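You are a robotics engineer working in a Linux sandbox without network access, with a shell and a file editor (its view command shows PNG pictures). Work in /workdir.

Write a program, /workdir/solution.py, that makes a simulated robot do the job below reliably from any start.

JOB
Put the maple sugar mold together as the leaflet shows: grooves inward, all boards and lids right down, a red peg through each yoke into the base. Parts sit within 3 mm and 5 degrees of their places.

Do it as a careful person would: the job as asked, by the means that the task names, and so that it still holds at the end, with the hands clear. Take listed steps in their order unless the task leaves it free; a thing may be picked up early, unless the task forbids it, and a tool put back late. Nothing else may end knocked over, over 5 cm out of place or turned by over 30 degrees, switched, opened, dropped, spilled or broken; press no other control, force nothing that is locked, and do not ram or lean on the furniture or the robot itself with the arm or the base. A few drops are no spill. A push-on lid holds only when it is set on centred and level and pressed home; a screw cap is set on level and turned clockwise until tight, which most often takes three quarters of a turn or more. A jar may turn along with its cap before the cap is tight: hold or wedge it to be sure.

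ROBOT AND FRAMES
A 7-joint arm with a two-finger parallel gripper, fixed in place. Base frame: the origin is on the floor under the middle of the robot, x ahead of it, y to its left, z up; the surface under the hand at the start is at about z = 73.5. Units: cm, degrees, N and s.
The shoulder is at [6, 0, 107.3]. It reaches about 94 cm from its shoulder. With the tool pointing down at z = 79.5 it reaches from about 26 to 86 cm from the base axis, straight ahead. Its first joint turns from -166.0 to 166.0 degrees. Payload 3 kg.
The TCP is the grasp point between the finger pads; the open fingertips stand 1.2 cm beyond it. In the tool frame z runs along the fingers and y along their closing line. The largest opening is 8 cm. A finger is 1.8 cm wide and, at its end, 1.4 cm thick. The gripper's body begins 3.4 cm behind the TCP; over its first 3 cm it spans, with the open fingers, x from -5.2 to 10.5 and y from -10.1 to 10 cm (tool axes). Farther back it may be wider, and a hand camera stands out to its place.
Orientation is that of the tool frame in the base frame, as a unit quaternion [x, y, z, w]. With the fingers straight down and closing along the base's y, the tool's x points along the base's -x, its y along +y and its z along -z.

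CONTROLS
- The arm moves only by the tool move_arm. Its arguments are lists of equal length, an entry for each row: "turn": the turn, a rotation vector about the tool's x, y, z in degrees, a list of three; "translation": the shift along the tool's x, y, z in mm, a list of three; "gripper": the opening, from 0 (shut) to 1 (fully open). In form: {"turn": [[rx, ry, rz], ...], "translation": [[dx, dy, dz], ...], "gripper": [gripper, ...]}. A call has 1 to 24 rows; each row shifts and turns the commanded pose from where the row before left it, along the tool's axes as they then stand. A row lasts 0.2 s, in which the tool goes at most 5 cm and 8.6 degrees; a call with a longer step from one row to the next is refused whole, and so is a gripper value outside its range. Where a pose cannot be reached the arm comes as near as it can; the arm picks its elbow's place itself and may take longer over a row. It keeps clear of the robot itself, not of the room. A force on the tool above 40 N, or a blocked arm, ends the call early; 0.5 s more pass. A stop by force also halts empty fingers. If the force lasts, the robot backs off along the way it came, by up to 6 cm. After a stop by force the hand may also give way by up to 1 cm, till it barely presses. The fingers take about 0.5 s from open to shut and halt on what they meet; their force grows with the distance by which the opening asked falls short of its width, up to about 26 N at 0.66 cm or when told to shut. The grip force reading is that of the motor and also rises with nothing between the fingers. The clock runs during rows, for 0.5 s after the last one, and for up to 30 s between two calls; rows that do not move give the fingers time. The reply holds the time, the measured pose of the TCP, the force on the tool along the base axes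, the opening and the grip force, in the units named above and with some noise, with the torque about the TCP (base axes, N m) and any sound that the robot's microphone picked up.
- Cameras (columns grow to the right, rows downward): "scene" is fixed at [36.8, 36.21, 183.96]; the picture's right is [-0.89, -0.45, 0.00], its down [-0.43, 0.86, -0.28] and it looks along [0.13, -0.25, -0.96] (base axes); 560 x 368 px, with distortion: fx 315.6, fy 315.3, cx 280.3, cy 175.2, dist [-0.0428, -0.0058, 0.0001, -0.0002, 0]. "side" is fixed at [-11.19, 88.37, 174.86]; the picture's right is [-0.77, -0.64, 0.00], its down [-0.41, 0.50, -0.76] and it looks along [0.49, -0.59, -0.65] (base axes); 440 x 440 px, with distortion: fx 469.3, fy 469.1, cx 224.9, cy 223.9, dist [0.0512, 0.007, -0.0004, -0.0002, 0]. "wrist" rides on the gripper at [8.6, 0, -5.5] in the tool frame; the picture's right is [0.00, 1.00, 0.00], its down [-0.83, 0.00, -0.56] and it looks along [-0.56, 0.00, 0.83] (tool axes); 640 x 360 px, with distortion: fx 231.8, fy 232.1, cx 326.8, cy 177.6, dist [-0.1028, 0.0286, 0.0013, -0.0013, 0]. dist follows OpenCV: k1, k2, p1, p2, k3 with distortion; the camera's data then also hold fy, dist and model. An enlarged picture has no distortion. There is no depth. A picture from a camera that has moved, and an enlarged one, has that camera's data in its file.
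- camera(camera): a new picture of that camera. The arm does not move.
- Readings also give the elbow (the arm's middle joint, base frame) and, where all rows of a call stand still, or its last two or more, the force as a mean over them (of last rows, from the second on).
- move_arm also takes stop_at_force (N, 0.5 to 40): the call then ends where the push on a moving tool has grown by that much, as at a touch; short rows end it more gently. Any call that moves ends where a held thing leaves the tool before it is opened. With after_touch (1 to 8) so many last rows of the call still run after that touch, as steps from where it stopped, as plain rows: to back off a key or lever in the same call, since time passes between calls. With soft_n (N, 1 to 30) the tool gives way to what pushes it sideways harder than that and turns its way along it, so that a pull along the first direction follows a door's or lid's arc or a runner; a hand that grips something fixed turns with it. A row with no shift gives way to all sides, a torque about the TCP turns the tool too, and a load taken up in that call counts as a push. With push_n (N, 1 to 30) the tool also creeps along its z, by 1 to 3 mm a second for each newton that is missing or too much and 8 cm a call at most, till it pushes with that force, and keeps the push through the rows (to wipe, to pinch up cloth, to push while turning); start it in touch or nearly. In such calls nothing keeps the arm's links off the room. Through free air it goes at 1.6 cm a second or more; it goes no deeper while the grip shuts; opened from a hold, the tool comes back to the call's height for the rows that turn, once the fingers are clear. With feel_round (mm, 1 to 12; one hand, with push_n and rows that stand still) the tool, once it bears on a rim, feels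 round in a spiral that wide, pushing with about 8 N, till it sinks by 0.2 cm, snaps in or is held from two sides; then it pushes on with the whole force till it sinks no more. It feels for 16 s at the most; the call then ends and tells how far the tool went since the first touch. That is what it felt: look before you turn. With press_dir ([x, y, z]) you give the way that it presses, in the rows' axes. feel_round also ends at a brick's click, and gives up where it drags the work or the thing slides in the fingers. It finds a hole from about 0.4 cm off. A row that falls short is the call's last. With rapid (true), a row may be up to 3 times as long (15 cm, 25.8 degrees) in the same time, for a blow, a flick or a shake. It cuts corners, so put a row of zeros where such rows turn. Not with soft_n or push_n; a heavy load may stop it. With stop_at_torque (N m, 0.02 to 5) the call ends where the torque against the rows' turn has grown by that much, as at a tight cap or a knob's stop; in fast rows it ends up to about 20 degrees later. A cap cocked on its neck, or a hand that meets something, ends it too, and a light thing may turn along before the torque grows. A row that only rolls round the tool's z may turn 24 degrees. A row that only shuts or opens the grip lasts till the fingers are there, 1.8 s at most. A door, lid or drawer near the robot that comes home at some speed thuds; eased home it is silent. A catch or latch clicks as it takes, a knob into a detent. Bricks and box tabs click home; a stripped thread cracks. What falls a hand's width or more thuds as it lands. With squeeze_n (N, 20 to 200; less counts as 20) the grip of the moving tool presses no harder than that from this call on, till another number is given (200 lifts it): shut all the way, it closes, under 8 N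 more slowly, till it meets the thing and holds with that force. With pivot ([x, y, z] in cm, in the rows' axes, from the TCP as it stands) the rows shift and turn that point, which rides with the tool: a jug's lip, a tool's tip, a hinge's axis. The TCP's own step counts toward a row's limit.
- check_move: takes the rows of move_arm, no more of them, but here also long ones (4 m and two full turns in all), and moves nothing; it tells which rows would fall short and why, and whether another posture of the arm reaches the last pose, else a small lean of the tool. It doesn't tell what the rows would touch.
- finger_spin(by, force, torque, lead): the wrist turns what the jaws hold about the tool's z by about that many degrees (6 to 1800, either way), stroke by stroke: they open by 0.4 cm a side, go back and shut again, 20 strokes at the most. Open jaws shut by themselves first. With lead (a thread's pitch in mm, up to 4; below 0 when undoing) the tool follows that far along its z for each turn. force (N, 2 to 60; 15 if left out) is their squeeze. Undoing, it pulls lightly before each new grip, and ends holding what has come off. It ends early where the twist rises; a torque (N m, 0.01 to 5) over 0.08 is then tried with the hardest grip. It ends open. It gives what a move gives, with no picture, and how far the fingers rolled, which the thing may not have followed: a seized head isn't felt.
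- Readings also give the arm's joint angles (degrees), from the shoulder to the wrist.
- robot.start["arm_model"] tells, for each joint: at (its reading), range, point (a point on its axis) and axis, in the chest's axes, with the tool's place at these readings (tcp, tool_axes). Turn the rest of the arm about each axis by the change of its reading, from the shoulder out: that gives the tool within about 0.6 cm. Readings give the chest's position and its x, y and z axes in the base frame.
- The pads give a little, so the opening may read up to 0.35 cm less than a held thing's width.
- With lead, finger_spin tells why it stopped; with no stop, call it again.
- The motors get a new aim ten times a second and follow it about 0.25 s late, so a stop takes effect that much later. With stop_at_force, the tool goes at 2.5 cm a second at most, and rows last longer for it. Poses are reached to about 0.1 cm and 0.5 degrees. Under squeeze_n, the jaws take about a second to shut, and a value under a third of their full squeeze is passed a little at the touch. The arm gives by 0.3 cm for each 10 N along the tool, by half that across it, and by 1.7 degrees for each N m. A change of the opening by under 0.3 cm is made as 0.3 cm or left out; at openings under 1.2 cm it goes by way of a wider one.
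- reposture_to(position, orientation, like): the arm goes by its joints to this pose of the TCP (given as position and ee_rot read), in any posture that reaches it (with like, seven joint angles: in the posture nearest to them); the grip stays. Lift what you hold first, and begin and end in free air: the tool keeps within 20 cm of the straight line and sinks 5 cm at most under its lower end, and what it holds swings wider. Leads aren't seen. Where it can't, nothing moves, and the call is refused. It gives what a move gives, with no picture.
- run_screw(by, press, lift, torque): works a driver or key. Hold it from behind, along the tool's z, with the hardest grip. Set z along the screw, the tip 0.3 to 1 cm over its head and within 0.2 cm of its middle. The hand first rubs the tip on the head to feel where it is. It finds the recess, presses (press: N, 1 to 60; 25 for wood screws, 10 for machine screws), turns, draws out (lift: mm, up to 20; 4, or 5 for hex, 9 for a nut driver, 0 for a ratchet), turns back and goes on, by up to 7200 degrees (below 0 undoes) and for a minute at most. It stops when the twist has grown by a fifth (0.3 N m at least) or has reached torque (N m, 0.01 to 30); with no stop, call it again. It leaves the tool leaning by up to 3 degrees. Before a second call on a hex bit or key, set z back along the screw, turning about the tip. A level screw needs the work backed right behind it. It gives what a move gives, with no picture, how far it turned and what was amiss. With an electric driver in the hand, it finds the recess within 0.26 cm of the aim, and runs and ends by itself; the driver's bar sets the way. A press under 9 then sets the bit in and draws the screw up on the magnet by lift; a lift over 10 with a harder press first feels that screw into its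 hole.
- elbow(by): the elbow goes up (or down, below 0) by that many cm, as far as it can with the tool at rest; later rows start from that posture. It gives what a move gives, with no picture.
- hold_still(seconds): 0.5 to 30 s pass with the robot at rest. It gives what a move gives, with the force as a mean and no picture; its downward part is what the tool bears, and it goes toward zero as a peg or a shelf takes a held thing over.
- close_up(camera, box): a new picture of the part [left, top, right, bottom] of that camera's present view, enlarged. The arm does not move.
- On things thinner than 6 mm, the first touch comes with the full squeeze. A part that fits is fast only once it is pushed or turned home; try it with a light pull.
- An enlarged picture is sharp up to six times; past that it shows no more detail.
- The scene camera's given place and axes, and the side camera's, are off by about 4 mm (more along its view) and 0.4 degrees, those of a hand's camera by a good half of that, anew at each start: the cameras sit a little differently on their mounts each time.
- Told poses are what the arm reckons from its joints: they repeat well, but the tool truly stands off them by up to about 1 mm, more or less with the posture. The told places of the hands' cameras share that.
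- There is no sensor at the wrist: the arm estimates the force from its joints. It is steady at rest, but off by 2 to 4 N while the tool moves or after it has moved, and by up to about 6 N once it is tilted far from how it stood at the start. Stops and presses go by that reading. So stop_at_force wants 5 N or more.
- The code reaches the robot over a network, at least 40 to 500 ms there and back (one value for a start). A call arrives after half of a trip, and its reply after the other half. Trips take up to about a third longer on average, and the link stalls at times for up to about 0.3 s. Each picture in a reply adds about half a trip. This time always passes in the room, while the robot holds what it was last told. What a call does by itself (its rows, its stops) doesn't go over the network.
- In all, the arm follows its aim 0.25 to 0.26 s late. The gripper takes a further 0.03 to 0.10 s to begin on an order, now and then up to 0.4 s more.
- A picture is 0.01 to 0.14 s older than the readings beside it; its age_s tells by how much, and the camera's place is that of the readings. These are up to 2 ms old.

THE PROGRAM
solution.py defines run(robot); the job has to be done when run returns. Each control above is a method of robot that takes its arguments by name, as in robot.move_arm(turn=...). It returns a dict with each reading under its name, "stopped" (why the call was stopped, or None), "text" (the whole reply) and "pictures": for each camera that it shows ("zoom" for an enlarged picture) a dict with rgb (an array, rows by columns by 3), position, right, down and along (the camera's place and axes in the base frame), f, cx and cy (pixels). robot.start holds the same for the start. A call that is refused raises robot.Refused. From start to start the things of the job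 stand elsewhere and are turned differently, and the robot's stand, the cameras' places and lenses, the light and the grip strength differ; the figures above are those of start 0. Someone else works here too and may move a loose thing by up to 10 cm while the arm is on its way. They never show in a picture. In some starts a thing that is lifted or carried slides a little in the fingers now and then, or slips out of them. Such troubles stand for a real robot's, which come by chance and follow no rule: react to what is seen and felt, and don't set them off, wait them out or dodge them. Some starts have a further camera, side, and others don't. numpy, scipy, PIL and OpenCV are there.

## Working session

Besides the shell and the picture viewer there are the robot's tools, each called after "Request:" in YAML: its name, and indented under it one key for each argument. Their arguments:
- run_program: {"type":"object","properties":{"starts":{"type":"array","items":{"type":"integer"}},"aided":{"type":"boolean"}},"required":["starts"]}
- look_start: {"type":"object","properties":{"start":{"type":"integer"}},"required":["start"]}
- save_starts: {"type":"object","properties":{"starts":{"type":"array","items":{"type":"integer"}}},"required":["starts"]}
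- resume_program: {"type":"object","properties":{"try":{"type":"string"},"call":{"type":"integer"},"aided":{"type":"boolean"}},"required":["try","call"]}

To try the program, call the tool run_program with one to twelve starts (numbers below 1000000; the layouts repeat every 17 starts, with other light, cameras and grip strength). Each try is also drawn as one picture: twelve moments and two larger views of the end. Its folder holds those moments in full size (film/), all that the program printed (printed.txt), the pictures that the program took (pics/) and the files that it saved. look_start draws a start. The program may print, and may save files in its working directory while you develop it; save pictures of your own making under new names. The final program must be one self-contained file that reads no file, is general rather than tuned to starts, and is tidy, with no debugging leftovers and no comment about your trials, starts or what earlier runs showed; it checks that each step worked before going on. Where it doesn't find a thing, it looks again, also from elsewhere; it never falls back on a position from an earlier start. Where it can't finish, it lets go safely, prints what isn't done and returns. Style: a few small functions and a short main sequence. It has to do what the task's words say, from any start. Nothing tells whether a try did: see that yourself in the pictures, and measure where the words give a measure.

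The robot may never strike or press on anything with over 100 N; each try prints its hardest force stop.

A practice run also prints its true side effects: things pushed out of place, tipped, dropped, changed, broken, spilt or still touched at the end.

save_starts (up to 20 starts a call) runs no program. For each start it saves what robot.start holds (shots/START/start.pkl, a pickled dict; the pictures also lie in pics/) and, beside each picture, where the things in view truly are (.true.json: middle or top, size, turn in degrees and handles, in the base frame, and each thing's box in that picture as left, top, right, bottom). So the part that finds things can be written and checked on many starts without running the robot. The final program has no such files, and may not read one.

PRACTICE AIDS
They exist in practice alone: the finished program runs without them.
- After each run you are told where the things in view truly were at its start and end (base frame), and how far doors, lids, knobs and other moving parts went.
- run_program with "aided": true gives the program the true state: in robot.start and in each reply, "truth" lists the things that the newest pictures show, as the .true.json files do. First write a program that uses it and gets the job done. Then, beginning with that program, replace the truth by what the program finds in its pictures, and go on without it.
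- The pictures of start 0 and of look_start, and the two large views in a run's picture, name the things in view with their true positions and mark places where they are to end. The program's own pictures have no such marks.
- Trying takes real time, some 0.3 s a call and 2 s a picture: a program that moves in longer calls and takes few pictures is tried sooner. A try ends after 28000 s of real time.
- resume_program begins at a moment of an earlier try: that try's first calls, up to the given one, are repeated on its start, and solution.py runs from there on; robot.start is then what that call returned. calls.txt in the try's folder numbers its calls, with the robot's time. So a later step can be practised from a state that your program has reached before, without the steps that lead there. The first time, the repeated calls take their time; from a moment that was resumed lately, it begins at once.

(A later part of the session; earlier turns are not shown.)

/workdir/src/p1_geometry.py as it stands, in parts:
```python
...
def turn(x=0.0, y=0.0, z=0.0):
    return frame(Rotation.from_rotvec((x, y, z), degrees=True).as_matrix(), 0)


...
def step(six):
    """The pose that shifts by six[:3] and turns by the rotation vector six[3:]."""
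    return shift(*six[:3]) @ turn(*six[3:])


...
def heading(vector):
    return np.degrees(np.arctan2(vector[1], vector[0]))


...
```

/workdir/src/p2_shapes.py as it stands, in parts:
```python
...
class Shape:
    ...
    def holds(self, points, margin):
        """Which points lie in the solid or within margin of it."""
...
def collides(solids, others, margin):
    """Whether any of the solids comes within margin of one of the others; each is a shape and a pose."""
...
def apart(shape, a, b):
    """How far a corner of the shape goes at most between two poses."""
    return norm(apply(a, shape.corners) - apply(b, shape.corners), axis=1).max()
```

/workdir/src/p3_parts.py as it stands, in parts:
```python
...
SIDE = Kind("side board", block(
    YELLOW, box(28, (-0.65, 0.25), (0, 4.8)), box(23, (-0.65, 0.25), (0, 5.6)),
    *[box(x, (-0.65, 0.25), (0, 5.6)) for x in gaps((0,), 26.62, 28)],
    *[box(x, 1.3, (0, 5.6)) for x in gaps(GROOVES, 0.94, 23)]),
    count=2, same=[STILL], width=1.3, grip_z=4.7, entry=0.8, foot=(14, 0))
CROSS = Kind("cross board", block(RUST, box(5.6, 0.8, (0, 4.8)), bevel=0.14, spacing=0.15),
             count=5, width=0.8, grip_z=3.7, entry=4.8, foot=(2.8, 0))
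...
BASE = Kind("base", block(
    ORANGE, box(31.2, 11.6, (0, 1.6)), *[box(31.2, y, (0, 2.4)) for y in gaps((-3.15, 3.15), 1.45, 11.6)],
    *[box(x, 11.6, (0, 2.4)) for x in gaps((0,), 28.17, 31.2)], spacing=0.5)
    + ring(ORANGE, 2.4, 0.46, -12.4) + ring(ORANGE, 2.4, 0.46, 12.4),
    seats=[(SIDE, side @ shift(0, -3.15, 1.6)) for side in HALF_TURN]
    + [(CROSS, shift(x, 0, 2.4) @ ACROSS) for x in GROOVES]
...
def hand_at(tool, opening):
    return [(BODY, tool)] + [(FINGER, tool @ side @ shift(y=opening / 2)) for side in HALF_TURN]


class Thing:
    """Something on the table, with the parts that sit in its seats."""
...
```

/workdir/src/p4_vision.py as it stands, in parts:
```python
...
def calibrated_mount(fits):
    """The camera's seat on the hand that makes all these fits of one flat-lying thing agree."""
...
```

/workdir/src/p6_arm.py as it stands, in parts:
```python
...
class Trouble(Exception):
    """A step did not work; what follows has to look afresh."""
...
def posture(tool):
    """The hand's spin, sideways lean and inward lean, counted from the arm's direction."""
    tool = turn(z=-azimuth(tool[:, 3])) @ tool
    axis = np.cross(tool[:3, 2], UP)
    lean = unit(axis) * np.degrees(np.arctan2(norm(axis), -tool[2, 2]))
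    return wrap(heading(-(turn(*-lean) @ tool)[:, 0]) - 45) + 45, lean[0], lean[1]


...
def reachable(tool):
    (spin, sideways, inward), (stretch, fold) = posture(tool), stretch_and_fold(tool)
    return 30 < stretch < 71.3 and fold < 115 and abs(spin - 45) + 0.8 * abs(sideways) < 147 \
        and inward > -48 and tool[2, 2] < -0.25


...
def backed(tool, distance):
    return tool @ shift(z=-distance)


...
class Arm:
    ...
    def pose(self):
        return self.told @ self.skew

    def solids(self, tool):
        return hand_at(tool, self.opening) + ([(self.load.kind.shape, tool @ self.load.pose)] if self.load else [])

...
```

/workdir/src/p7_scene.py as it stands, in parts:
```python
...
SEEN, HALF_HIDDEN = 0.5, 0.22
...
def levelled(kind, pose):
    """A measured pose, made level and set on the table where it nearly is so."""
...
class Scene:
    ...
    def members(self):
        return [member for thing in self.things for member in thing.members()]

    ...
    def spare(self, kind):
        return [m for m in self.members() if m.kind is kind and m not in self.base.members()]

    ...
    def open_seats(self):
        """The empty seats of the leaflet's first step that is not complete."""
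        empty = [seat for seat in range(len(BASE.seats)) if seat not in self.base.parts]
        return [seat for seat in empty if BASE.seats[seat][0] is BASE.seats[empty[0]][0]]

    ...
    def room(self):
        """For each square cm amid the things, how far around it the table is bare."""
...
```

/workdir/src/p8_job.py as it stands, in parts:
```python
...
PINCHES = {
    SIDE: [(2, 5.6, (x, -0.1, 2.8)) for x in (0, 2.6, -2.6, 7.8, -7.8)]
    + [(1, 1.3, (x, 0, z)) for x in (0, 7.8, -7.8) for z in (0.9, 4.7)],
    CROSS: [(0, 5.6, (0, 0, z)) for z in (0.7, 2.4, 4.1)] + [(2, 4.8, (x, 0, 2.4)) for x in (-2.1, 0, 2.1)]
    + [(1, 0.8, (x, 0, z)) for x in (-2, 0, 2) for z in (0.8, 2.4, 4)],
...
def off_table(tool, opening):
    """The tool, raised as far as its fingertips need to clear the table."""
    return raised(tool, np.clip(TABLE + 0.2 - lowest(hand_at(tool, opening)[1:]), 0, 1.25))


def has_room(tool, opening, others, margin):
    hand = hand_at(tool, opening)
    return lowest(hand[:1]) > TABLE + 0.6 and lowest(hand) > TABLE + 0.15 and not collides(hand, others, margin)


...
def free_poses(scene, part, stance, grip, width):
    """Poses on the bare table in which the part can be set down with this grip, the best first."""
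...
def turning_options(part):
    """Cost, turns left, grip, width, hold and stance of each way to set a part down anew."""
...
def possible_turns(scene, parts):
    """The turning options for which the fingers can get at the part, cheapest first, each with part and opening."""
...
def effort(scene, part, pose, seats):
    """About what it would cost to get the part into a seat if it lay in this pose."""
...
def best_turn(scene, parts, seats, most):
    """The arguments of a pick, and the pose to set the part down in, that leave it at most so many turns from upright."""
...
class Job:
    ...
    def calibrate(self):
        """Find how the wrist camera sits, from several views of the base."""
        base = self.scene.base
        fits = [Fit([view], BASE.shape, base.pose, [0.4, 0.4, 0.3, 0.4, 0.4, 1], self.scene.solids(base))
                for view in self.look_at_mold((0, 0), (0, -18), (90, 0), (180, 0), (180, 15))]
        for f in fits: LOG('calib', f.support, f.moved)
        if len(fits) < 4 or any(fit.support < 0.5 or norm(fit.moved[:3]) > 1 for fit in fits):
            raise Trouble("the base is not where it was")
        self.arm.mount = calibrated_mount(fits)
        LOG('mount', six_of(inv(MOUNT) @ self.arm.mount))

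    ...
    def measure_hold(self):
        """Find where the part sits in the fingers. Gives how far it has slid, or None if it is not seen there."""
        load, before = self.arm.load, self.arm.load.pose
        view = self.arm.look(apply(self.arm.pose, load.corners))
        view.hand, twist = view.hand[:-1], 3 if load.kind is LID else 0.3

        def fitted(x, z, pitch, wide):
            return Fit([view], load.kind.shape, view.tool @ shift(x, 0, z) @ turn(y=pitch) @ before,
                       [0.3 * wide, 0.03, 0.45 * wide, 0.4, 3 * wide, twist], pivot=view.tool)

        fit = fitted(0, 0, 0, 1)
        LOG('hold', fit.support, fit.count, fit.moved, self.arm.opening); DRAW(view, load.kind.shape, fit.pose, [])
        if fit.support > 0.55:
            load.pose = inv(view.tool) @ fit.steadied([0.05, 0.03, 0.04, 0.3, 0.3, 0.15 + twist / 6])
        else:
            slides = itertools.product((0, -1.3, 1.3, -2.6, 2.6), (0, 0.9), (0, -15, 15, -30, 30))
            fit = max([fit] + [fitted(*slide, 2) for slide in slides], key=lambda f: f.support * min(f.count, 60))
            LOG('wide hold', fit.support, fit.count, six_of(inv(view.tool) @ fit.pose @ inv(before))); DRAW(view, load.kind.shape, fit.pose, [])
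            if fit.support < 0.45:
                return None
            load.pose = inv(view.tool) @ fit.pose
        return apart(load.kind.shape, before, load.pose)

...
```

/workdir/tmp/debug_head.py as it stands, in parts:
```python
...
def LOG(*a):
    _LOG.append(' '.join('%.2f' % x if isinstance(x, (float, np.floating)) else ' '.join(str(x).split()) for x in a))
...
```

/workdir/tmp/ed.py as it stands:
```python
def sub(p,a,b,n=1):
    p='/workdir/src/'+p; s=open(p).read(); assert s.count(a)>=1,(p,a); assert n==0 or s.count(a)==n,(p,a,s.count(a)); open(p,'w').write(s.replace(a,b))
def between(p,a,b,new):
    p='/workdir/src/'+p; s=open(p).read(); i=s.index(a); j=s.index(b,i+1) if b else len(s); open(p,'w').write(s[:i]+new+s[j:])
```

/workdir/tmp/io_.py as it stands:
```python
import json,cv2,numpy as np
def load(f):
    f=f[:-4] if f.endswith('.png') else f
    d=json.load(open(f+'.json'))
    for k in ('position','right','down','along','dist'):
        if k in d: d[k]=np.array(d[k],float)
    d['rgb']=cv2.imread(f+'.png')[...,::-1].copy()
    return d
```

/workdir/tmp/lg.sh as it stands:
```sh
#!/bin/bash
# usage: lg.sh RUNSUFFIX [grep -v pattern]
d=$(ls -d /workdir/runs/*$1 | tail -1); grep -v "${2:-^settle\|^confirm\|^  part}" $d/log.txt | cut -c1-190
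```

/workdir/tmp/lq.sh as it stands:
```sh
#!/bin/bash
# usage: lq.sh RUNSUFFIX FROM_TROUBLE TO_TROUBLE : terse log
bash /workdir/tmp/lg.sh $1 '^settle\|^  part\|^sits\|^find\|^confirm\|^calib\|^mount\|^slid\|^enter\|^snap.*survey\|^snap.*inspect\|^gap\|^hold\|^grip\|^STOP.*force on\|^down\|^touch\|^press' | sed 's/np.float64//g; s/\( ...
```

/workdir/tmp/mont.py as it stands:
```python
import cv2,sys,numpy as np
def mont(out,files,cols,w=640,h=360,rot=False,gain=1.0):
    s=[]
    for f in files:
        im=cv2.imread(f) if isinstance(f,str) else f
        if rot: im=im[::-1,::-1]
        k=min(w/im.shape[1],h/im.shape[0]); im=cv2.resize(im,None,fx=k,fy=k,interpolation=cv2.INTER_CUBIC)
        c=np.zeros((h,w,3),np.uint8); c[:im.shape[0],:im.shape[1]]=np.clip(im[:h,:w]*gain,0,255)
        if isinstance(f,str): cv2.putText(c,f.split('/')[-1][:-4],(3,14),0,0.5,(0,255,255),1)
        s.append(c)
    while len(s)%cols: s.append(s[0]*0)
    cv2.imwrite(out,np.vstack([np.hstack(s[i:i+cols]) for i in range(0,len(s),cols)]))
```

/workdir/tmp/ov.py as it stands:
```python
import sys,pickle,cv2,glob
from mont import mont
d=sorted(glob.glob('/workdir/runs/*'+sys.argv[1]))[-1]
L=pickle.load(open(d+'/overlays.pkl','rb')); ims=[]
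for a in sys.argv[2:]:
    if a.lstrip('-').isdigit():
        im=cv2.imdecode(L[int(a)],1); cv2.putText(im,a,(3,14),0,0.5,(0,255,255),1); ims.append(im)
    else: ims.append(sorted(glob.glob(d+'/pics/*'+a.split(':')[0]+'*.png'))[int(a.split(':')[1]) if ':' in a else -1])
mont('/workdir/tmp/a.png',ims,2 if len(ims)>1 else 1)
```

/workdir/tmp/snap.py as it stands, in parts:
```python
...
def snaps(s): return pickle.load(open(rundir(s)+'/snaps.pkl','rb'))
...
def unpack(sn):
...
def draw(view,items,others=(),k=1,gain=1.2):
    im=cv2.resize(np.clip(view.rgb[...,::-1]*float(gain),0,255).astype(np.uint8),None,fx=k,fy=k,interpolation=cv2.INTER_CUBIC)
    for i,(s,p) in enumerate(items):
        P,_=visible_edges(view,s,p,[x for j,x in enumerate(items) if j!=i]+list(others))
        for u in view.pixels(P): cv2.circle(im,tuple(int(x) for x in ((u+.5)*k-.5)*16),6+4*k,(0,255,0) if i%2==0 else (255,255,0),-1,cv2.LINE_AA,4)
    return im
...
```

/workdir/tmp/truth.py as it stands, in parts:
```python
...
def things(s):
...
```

```bash
cd /workdir/tmp; head -45 ../runs/018_start16/log.txt | grep -v 'confirm cross\|confirm peg' | cut -c1-130; for s in 6 10 3; do echo "--- $s"; bash lg.sh 018_start$s '^settle\|^  part\|^sits\|^find\|^calib\|^mount' | grep -B9 'TROUBLE the side board is not' | cut -c1-170; done
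```

```text
find base [] 0.69 [51.91 21.72 73.94 0.04 0.03 24.52]
find side board rack [0, 1] 0.65 [62.12 49.69 73.91 -0.07 -0.11 85.62]
find cross board rack [0, 1, 2, 3, 4] 0.73 [ 46.41 50.07 73.7 0.13 0.05 -176.92]
find peg block [0, 1] 0.41 [ 43.65 -22.08 73.71 0.01 -0.07 -32.56]
find leaflet [] 0.79 [70.81 17.22 74.13 0.02 29.88 -0.08]
confirm side board 0.65 1711 [-0.04 -0.03 0.15 -0.96 -1.37 -0.32]
confirm side board 0.68 1185 [-0.04 0.07 0.21 -0.27 -0.1 0.15]
find yoke [] 0.66 [ 44.37 0.8 73.63 -0. -0.05 -122.78]
find yoke [] 0.57 [ 41.8 -9.94 73.73 0.08 -0.06 -170.02]
find lid [] 0.82 [ 54.71 1.33 73.93 -0.17 -0.04 -169.34]
find lid [] 0.70 [ 64.53 -5.2 73.7 -0.14 -0.02 141.66]
find lid [] 0.90 [ 53.59 -12.26 73.77 -0.1 -0.04 148.06]
find lid [] 0.64 [ 75.48 -16.42 73.7 -0.02 0.26 -170.92]
snap 0 survey
calib 0.83 [ 0.54 0.61 -0.57 -0.1 0.23 0.32]
calib 0.81 [ 0.53 0.48 -0.78 -0.33 -0.02 0.33]
calib 0.85 [-0.03 0.14 -0.54 -0.34 -0.08 0.14]
calib 0.82 [ 0.52 -0.32 -0.6 0.16 -0.33 0.29]
calib 0.88 [ 0.54 -0.34 -0.49 -0.07 -0.26 0.36]
TROUBLE the base is not where it was 74.80
confirm base 0.84 2314 [-0.02 0. -0.01 -0.14 0.1 0.25]
confirm side board rack 0.71 2455 [-0.09 0.05 0.01 0.03 0.02 0.08]
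confirm leaflet 0.86 557 [-0.03 0.03 0.1 -0.13 -0.03 -0.27]
confirm yoke 0.56 792 [-0. -0.05 0. -0. 0.01 0.8 ]
confirm yoke 0.68 668 [-0.01 0.03 0.1 -0.02 -0.01 0.64]
confirm lid 0.85 876 [-0.07 0.01 0.03 0.01 -0.01 0.81]
confirm lid 0.83 875 [-0.06 -0.01 0.06 -0.02 -0.03 0.36]
confirm lid 0.91 732 [-0.04 0.03 0.13 -0.02 0. -0.69]
confirm lid 0.69 733 [-0.14 0.04 0.16 0. -0.02 0.48]
confirm side board 0.72 1145 [-0.04 0.03 -0.01 0.16 -0.19 0.1 ]
confirm side board 0.74 738 [ 0.11 -0.06 -0.04 -0.81 -0.82 -0.71]
--- 6
=== pick side board [ 62.47 39.19 74.15 62.43 -79.01 -79.01] grip [ -2.87 0.55 2.8 22.86 -114.93 -114.93] 0.00 5.60 6.90 [ 38.55 -14.02 17.6 ] 641.80
confirm side board 0.94 390 [-0.01 -0.01 0.03 -0.07 0.11 -0.05] #28
grip 5.57 24.80 [-0.2, -0.2, 0.0]
=== set down [ 60.14 -1.2 87.5 104.09 37.89 -104.09] [134.08 48.62 47.07]
hold 0.84 222 [ 0.02 0.02 -0.03 0.13 -0.23 -0.07] 5.57 #29
STOP stopped in row 10: the force on the tool chang [0.4, -0.1, -0.9] [58.71, -3.78, 90.48] 683.20
down [-0.09 0.1 -0.04 0.06 0.14 -0.12] [0.4, -0.1, -0.9] [-36.4, 47.6, 24.9, 86.3, 20.2, 105.2, -144.1]
=== pick side board [ 60.14 -1.2 87.5 104.09 37.89 -104.09] grip [ 0. 0. 4.7 -35.12 0. 176.54] 0.00 1.30 3.70 [ 44.77 47.54 -47.92] 686.60
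confirm side board 0.00 277 [-0.05 0.05 -0.06 -0.68 0.19 0.03] #30
TROUBLE the side board is not where it was 696.30
--- 10
confirm side board 0.83 417 [-0. 0. 0.03 -0.03 0.02 -0.05] #14
grip 5.57 41.60 [-0.1, -0.8, 1.9]
=== set down [ 52.6 -8.58 87.5 46.72 80.93 -46.72] [ 42.48 -45.7 49.92]
hold 0.52 337 [-0.02 0.02 -0.01 -0.22 -0.06 -0.02] 5.57 #15
wide hold 0.89 152 [ 3.25 -0. 0.79 0.15 37.39 -0.05] #15
STOP stopped in row 2: the force on the tool change [0.9, 0.1, -0.7] [57.21, -9.18, 90.84] 357.20
down [-1.43 -0.08 0.05 -0.22 -0.25 -0.4 ] [0.9, 0.1, -0.7] [-39.1, 27.2, 38.2, 111.1, -32.1, 78.4, -14.7]
=== pick side board [ 52.6 -8.58 87.5 46.72 80.93 -46.72] grip [ -7.8 0. 4.7 0. -37.5 0. ] 0.00 1.30 3.70 [-45.52 37.46 36.79] 360.70
confirm side board 0.26 342 [-0.02 0.62 -0.08 2.32 0.94 1.77] #16
TROUBLE the side board is not where it was 368.80
--- 3
=== pick side board [ 69.51 -9.1 74.15 -33.28 107.7 -107.7 ] grip [ 2.6 -0.1 2.8 -29.58 -110.4 110.4 ] 0.00 5.60 8.00 [ 45.9 -21.55 20.88] 296.50
confirm side board 1.00 163 [ 0.02 -0.04 0.1 0.38 -0.2 -0.03] #13
grip 5.58 25.20 [-1.1, -0.8, 0.6]
=== set down [ 36.37 -27.96 87.5 -15.69 89. 15.69] [149.94 30.06 51.93]
hold 0.95 105 [-0.05 -0. 0.08 -0.01 0.23 0.11] 5.58 #14
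STOP stopped in row 10: the force on the tool chang [0.3, -2.4, 1.0] [39.36, -27.94, 84.86] 337.20
down [ 0.01 0.01 0.03 0.11 0.08 -0.03] [0.3, -2.4, 1.0] [-51.6, 35.7, 3.0, 107.0, 17.2, 94.9, -166.2]
=== pick side board [ 36.37 -27.96 87.5 -15.69 89. 15.69] grip [ 0. 0. 4.7 0. -15. 0. ] 0.00 1.30 3.70 [ 57.14 -63. 40.69] 340.50
confirm side board 0.08 261 [-0.4 0.81 0.06 2.17 0.22 1.24] #15
TROUBLE the side board is not where it was 352.90
```

```bash
cd /workdir/tmp; for s in 6 15 5 10 3; do echo "-- $s"; bash lq.sh 018_start$s 1 | grep 'drag\|seek side\|route' | cut -c1-130; done; cat > t27.py <<'E'
from snap import *
ims=[]
for a in sys.argv[1:]:
    run,i,v=a.split(':'); sc,V=unpack(snaps(run)[int(i)])
    for j in v: ims.append(draw(V[int(j)],sc.solids()))
mont('a.png',ims,2)
E
grep 'snap' ../runs/018_start6/log.txt | tr '\n' ';' | cut -c1-400; grep 'snap' ../runs/018_start15/log.txt | tr '\n' ';' | cut -c1-300; python3 ov.py 018_start10 15; cp a.png b.png; python3 ov.py 018_start6 2 ; cp a.png c.png; python3 ov.py 018_start15 2; cp a.png d.png; python3 t27.py 018_start15:8:2; python3 -c "
from mont import mont
mont('a.png',['b.png','c.png','d.png','a.png'],2)"
```

```text
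-- 6
seek side 0.8 [60.9 39.0 74.3] 0.8 [ 63.8 38.4 74.1 62.3 -78.5 -79.0]
drag side [ 63.8 38.4 74.1 62.5 -78.8 -78.8] [-2 -3.4 0 ] [ 0 0 -0.]
dragged [-1.9 -3.2 -0.1 ] [1.6, 1.6, 5.8]
seek side 0.7 [59.1 35.7 74.2] 0.8 [ 61.9 35.1 74.1 62.4 -78.5 -79.0]
drag side [ 61.9 35.1 74.1 62.5 -78.8 -78.8] [0 -4 0.] [ 0 0 -0.]
dragged [ 0.0 -4.0 -0.1 ] [0.4, -0.5, 7.0]
seek side 0.7 [59.1 31.7 74.2] 0.8 [ 62.0 31.1 74.1 62.1 -78.5 -79.4 ]
drag side [ 62.0 31.1 74.1 62.4 -79.0 -79.0] [2 3.4 0 ] [ 0 0 -0.]
dragged [ 2.0 3.4 -0.1 ] [-0.2, -1.8, 8.5]
seek side 0.8 [61.2 35.1 74.2] 0.8 [ 64.0 34.6 74.1 62.1 -78.3 -79.4 ]
drag side [ 64.0 34.6 74.1 62.4 -78.9 -78.9] [-2 -3.4 0 ] [ 0 0 -0.]
dragged [-1.7 -3.3 -0.1 ] [3.3, 0.9, 8.0]
seek side 0.7 [59.4 31.9 74.3] 0.8 [ 62.3 31.2 74.1 62.0 -78.4 -79.4]
drag side [ 62.3 31.2 74.1 62.4 -79.0 -79.0] [0 8 0.] [ 0 0 -0.]
dragged [ 0.1 7.9 -0.1 ] [1.0, -3.5, 8.7]
seek side 0.7 [59.6 39.8 74.4] 0.8 [ 62.4 39.1 74.1 62.1 -78.6 -79.2]
seek side 0.4 [51.5 -8.6 76.3 ] 0.0 [ 46.4 -1.8 84.0 -74.0 11.1 -139.5]
seek side -0.1 [85.4 13.7 79.0] 0.1 [ 85.7 15.6 80.6 120.7 -127.7 1.4]
seek side -0.1 [61.1 14 76.8] 0.0 [ 58.5 14.7 81.3 -170.5 -22.9 -10.2 ]
seek side -0.3 [58.2 71.6 74.9] 0.1 [ 56.2 72.1 73.8 -83.5 0 -0.1 ]
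-- 15
seek side 0.9 [60.9 44.6 74.9] 0.8 [ 63.4 44.3 76.2 77.0 -95.6 -64.5]
drag side [ 63.4 44.3 76.2 77.0 -95.6 -64.5] [0 -4 0.] [ 0 0 -0.]
dragged [ 0.0 -3.8 -1.1] [0.9, 4.2, 8.1]
-- 5
seek side 0.4 [ 78.6 -15.7 76.3 ] 0.1 [ 80.6 -15.6 80.6 -65.6 161.6 19.3]
seek side 0.1 [ 66.9 -22.2 86.6] 0.2 [ 76.0 -20.3 86.8 37.7 -81.7 32.5]
seek side 0 [ 62.7 -51.0 77.9] 0.1 [ 64.2 -48.5 80.5 -162.8 -65.3 3.4]
seek side 0 [ 60.1 -48.5 81.4] 0.1 [ 59.7 -36.3 81.3 -84.4 158.4 -1.1]
seek side 0.5 [ 82.4 -15.9 76.2] 0.8 [ 80.5 -13.9 76.2 -42.4 101.4 -100.0]
drag side [ 80.5 -13.9 76.2 -42.0 100.6 -100.6 ] [-4 6.9 0 ] [ 0 0 -0.]
dragged [-3.9 7.0 -0.3] [-2.2, 2.8, 6.3]
seek side 0.8 [78.6 -9.3 75.6] 0.9 [ 77.1 -7.2 74.6 -26.5 83.3 -118.3 ]
-- 10
seek side 0.8 [71.6 29.1 76.5] 0.8 [69.5 30.9 76.2 81.5 37.5 37.7]
drag side [69.5 30.9 76.2 81.5 37.5 37.7] [-2 3.4 0 ] [ 0 0 -0.]
dragged [-1.8 3.3 -0.1 ] [2.6, -3.6, 10.0]
seek side 0.8 [69.8 32.0 76.4] 0.8 [67.7 33.9 76.3 84.9 38.3 35.6 ]
seek side 0.7 [52.3 -9.9 75.0] 0.8 [50.9 -7.5 74.7 86.1 21.9 27.7]
-- 3
seek side 0.7 [72.9 -8.0 74.2] 0.8 [ 71.4 -5.6 74.1 -33.5 107.7 -107.5]
drag side [ 71.4 -5.6 74.1 -33.4 107.6 -107.6 ] [-2 -3.4 0 ] [ 0 0 -0.]
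dragged [-1.8 -3.5 -0.0] [0.8, -1.0, 9.0]
seek side 0.8 [ 71.0 -11.5 74.2] 0.8 [ 69.5 -9.1 74.1 -33.4 108.1 -107.3]
seek side 0.4 [ 51.6 -22.4 76.3 ] 0.0 [ 52.0 -22.7 73.2 0.0 1 -4.1]
seek side 0.0 [ 62.6 -75.5 82.9] 0.1 [ 62.6 -75.4 83.9 140.7 63.9 34.1]
seek side 0 [ 56.2 -24.6 77.4] 0.1 [ 54.7 -23.4 82.9 -145.1 80.0 -43.8]
seek side -0.1 [ 61.1 -79.5 82.0] 0.0 [ 75.3 -62.9 83.5 152.5 61.1 -13.2]
seek side 0.4 [ 55.7 -71.5 76.3 ] 0.2 [ 60.9 -77.6 82.6 117.6 46.7 22.7]
seek side 0.0 [ 70.3 -44.7 78.3] 0.1 [ 69.0 -44.7 80.6 65.1 -163.6 -3.8]
seek side -0.2 [ 56.0 -24.3 77.7] 0 [ 57.8 -22.7 75.4 -7.8 -16.2 125.6]
seek side 0.4 [ 54.6 -23.5 76.3 ] 0.0 [ 56.5 -25.3 81.2 -140.6 70.7 -15.0]
seek side 0.1 [ 60.8 -77.4 83.3] 0.1 [ 61.2 -77.8 82.3 -57.8 140.9 -59.3]
route 2.0 39.0 12 [0, 3, 40, 3, 0]
seek side 0.1 [ 69.8 -43.9 80.0] 0.2 [ 72.1 -41.6 79.4 157.7 61.9 3.4]
seek side 0 [92.0 19.4 78.0] 0.0 [ 95.2 22.0 78.8 67.8 163.2 10.1]
seek side 0.4 [86.2 18.0 76.3 ] 0.1 [ 93.6 20.9 79.0 66.1 159.2 21.8]
seek side 0.0 [96.4 15.9 76.3] 0.1 [ 95.4 19.6 78.7 66.8 158.6 20.0]
seek side -0.2 [ 69.8 -43.3 78.7] 0.1 [ 68.8 -44.8 81.5 66.3 -167.1 -6.4]
seek side -0.3 [ 60.4 -79.6 81.9] 0.1 [ 61.8 -86.0 88.5 -93.7 35.5 104.4]
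snap 0 survey;snap 1 survey;snap 2 survey;snap 3 seek #1 #2 #3;snap 4 survey;snap 5 inspect;snap 6 seek #9 #10 #11;snap 7 survey;snap 8 inspect;snap 9 seek #13 #14 #15;snap 10 survey;snap 11 inspect;snap 12 seek #17 #18 #19;snap 13 survey;snap 14 inspect;snap 15 seek #21 #22 #23;snap 16 survey;snap 17 inspect;snap 18 seek #25 #26 #27;snap 19 survey;snap 20 inspect;snap 21 seek #32 #33 #34;snap 22 
snap 0 survey;snap 1 survey;snap 2 survey;snap 3 seek #1 #2 #3;snap 4 survey;snap 5 inspect;snap 6 survey;snap 7 inspect;snap 8 survey;snap 9 inspect;snap 10 survey;snap 11 inspect;snap 12 survey;snap 13 inspect;snap 14 survey;snap 15 inspect;
```

View /workdir/tmp/a.png

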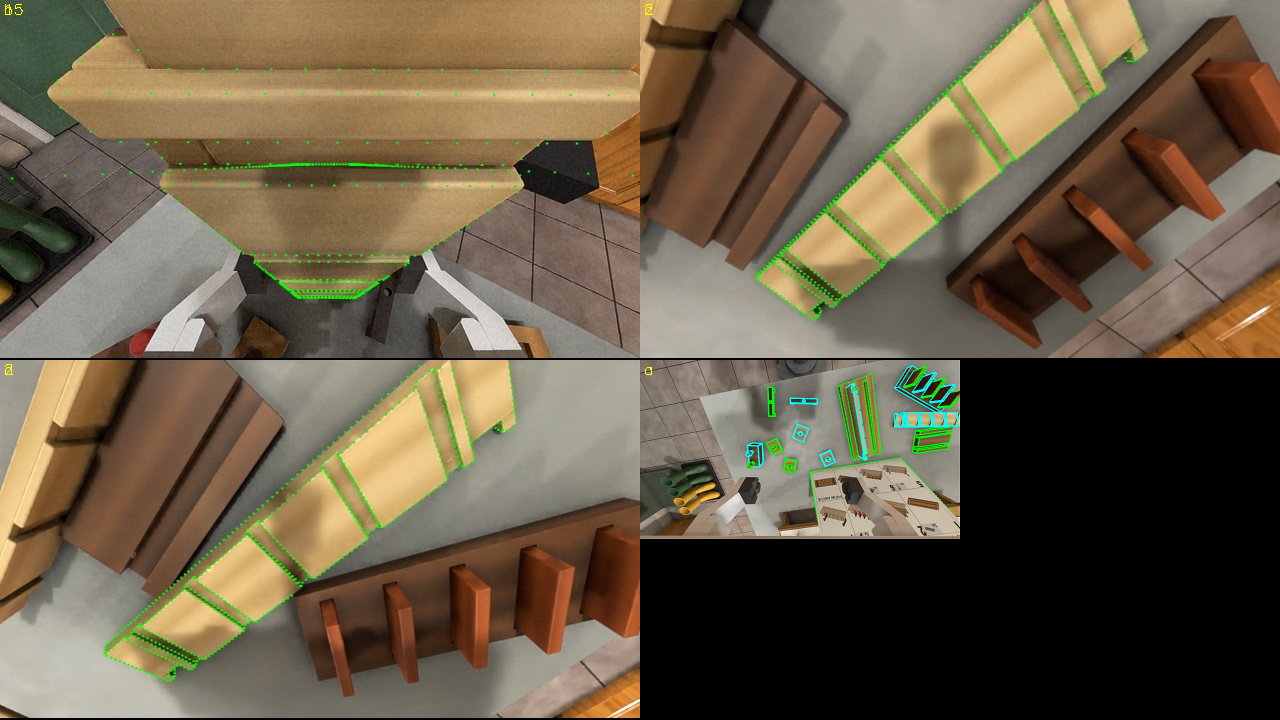

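```bash
cd /workdir/tmp; python3 - <<'E'
from ed import *
between('p8_job.py','    SIDE: [(2, 5.6','    CROSS: [(0','''    SIDE: [(2, 5.6, (x, -0.1, 2.8)) for x in np.linspace(-10.4, 10.4, 9)]
    + [(1, 1.3, (x, 0, z)) for x in (0, 7.8, -7.8) for z in (0.9, 4.7)],
''')
between('p8_job.py','''        if len(fits) < 4 or any''','''        LOG('mount',''','''        if len(fits) < 4 or any(fit.support < SEEN for fit in fits):
            raise Trouble("the base is not where it was")
        mount = calibrated_mount(fits)
        poses = [fit.views[0].tool @ mount @ inv(fit.views[0].camera) @ fit.pose for fit in fits]
        LOG('spread', [round(apart(BASE.shape, poses[0], pose), 2) for pose in poses])
        if max(apart(BASE.shape, poses[0], pose) for pose in poses) > 0.6:
            raise Trouble("the views of the base do not agree")
        self.arm.mount = mount
''')
sub('p8_job.py','key=lambda f: f.support * min(f.count, 60))','key=lambda f: min(f.support, SEEN) * f.share * f.count)')
E
cat > t28.py <<'E'
from snap import *
for n,r,g in [('018_6 fell toward -130',(104.09,37.89,-104.09),(134.08,48.62,47.07)),('018_3 fell toward robot',(-15.69,89,15.69),0),('017_6',(-116.4,20.53,116.4),0)]:
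    print(n,heading(turn(*r)[:,1]))
g=np.mgrid[-14:14:.05,-.65:.65:.05,0:5.6:.1].reshape(3,-1).T+(.025,.025,.05); m=SIDE.shape.holds(g,0); print(g[m].mean(0))
def desc(g): return np.array(posture(g)).round().astype(int).tolist()
for run,i,six in [('018_start15',8,None),('018_start6',4,[63.8,38.4,74.1,62.5,-78.8,-78.8]),('018_start6',4,[61.9,35.1,74.1,62.5,-78.8,-78.8]),('018_start6',4,[62,31.1,74.1,62.5,-78.8,-78.8])]:
    sc,V=unpack(snaps(run)[i]); room=sc.room(); sc.room=lambda:room
    if six: sc.things.append(Thing(SIDE,levelled(SIDE,step(np.array(six)))))
    part=sc.spare(SIDE)[0]; seats=sc.open_seats(); t0=time.time()
    P=list(possible_turns(sc,[part])); print(run,len(P),[(round(p[0],1),p[1],p[2][0,3].round(1),desc(part.pose@p[2])) for p in P[:3]])
    t=best_turn(sc,[part],seats,2); print(t and (t[1][:3,3],desc(t[1]@t[0][1])),time.time()-t0)
E
python3 t28.py
```

```text
018_6 fell toward -130 -49.99401894564026
018_3 fell toward robot 109.99562247623658
017_6 -110.00565345000135
[ 0.   -0.05  2.77]
018_start15 2 [(np.float64(23.7), 2, np.float64(-7.8), [38, -17, -13]), (np.float64(24.3), 2, np.float64(-10.4), [37, -17, -13])]
None 0.8436686992645264
018_start6 0 []
None 0.3396933078765869
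018_start6 0 []
None 0.3340480327606201
018_start6 0 []
None 0.3446989059448242
```

```bash
cd /workdir/tmp; cat > t28.py <<'E'
from snap import *
from collections import Counter
def desc(g): return np.array(posture(g)).round().astype(int).tolist()
for run,i,six in [('018_start15',8,None),('018_start6',4,[63.8,38.4,74.1,62.5,-78.8,-78.8])]:
    sc,V=unpack(snaps(run)[i]); room=sc.room(); sc.room=lambda:room
    if six: sc.things.append(Thing(SIDE,levelled(SIDE,step(np.array(six)))))
    print([t.kind.name for t in sc.things])
    part=sc.spare(SIDE)[0]; seats=sc.open_seats(); t0=time.time(); C=Counter()
    for c,left,grip,w,held,stance in turning_options(part):
        tool=part.pose@grip; t=off_table(tool,w+1.3)
        hit=tuple(sorted({m.kind.name for m in sc.members() if m is not part and (collides(hand_at(t,w+1.3),[(m.kind.shape,m.pose)],.3) or collides(hand_at(backed(t,6),w+1.3),[(m.kind.shape,m.pose)],.3))}))
        C[(round(grip[0,3]/2.6),hit,reachable(backed(tool,7)),has_room(t,w+1.3,[],0))]+=1
    for k in sorted(C): 
        if abs(k[0])>2: print(k,C[k])
    for _,left,grip,w,held,stance,part,op in possible_turns(sc,[part]):
        P=list(free_poses(sc,part,stance,held,w)); print(left,len(P),[round(effort(sc,part,p,seats)) for p in P[:8]])
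    cv2.imwrite(f'room{i}.png',cv2.resize(np.clip(room[1]*25,0,255).astype(np.uint8)[60:190,130:210],None,fx=5,fy=5,interpolation=0))
cv2.imwrite('a.png',np.hstack([cv2.imread('room8.png'),cv2.imread('room4.png')]))
E
python3 t28.py
```

```text
['base', 'side board rack', 'cross board rack', 'peg block', 'leaflet', 'yoke', 'yoke', 'lid', 'lid', 'lid', 'lid', 'side board']
(-4, (), np.True_, np.False_) 4
(-4, (), np.True_, True) 1
(-4, ('cross board',), np.True_, np.False_) 5
(-3, (), np.False_, np.False_) 4
(-3, (), np.True_, np.False_) 4
(-3, (), np.True_, True) 1
(-3, ('cross board',), np.True_, np.False_) 1
(-3, ('cross board', 'cross board rack'), np.True_, np.False_) 4
(3, ('base', 'cross board', 'cross board rack'), np.True_, np.False_) 1
(3, ('cross board',), np.True_, np.False_) 2
(3, ('cross board',), np.True_, True) 1
(3, ('cross board', 'cross board rack'), np.True_, np.False_) 19
(4, ('base', 'cross board', 'cross board rack'), np.True_, np.False_) 8
(4, ('base', 'cross board', 'cross board rack', 'side board'), np.True_, np.False_) 1
(4, ('cross board',), np.True_, np.False_) 2
(4, ('cross board',), np.True_, True) 1
(4, ('cross board', 'cross board rack'), np.True_, np.False_) 14
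2 0 []
2 0 []
['base', 'side board rack', 'cross board rack', 'peg block', 'leaflet', 'yoke', 'yoke', 'lid', 'lid', 'lid', 'lid', 'side board']
(-4, ('side board rack',), np.True_, True) 8
(-3, ('side board rack',), np.True_, True) 10
(3, ('base', 'cross board', 'cross board rack'), np.True_, np.False_) 1
(3, ('cross board', 'cross board rack'), np.True_, np.False_) 4
(3, ('cross board', 'cross board rack'), np.True_, True) 17
(4, ('base', 'cross board', 'cross board rack'), np.True_, np.False_) 9
(4, ('base', 'cross board', 'cross board rack'), np.True_, True) 2
(4, ('base', 'cross board', 'cross board rack', 'side board'), np.True_, np.False_) 2
(4, ('cross board', 'cross board rack'), np.True_, True) 15
```

View /workdir/tmp/a.png

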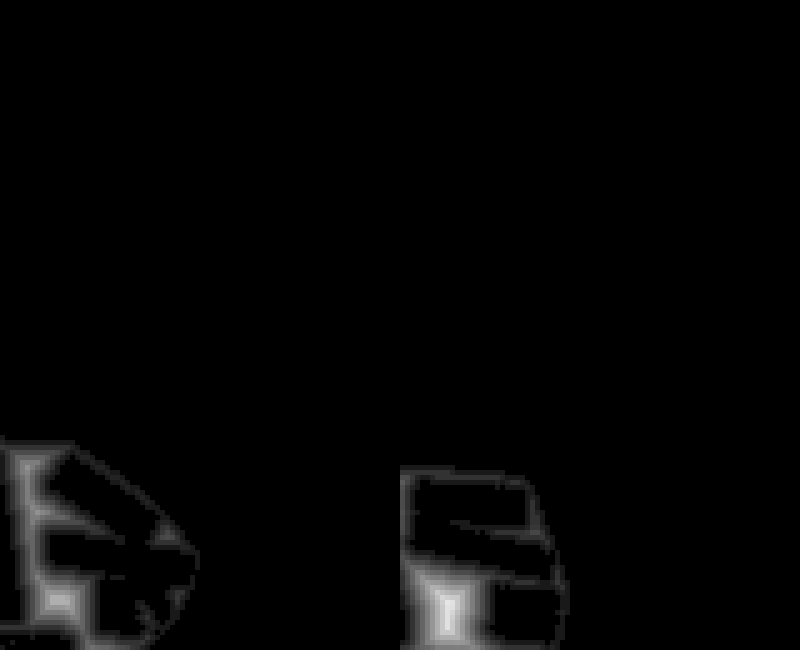

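```bash
cd /workdir/tmp; grep 'confirm side board [0-9]' ../runs/018_start15/log.txt | tail -7; python3 - <<'E'
from snap import *
for i in (4,6,8,14):
    sc,V=unpack(snaps('018_start15')[i]); p=sc.spare(SIDE)[0]; print(p.pose[2],p.middle)
E
```

```text
confirm side board 0.87 193 [ 0.01 0.16 0.02 -0.03 0.01 0.02] #4
confirm side board 0.57 2185 [ 0.1 -1.36 -0.21 0.06 0.04 2.84]
confirm side board 0.56 1868 [-0. -0.06 -0.05 0.06 0.05 -0.11]
confirm side board 0.59 1716 [ 0.04 -0.05 -0.1 0.04 0.05 -0.4 ]
confirm side board 0.56 2183 [-0.05 0.09 -0.12 0.01 0.04 0.38]
confirm side board 0.59 1866 [ 0. -0.03 -0.11 0. 0.04 -0. ]
confirm side board 0.62 1759 [ 0.01 -0.04 -0.14 0. 0.04 -0. ]
[ 0.    0.93 -0.37 76.03] [60.97 43.53 74.99]
[ 0.    0.93 -0.37 75.98] [60.96 43.47 74.94]
[-0.    0.93 -0.37 75.87] [61.   43.43 74.84]
[-0.    0.93 -0.37 75.49] [60.96 43.45 74.47]
```

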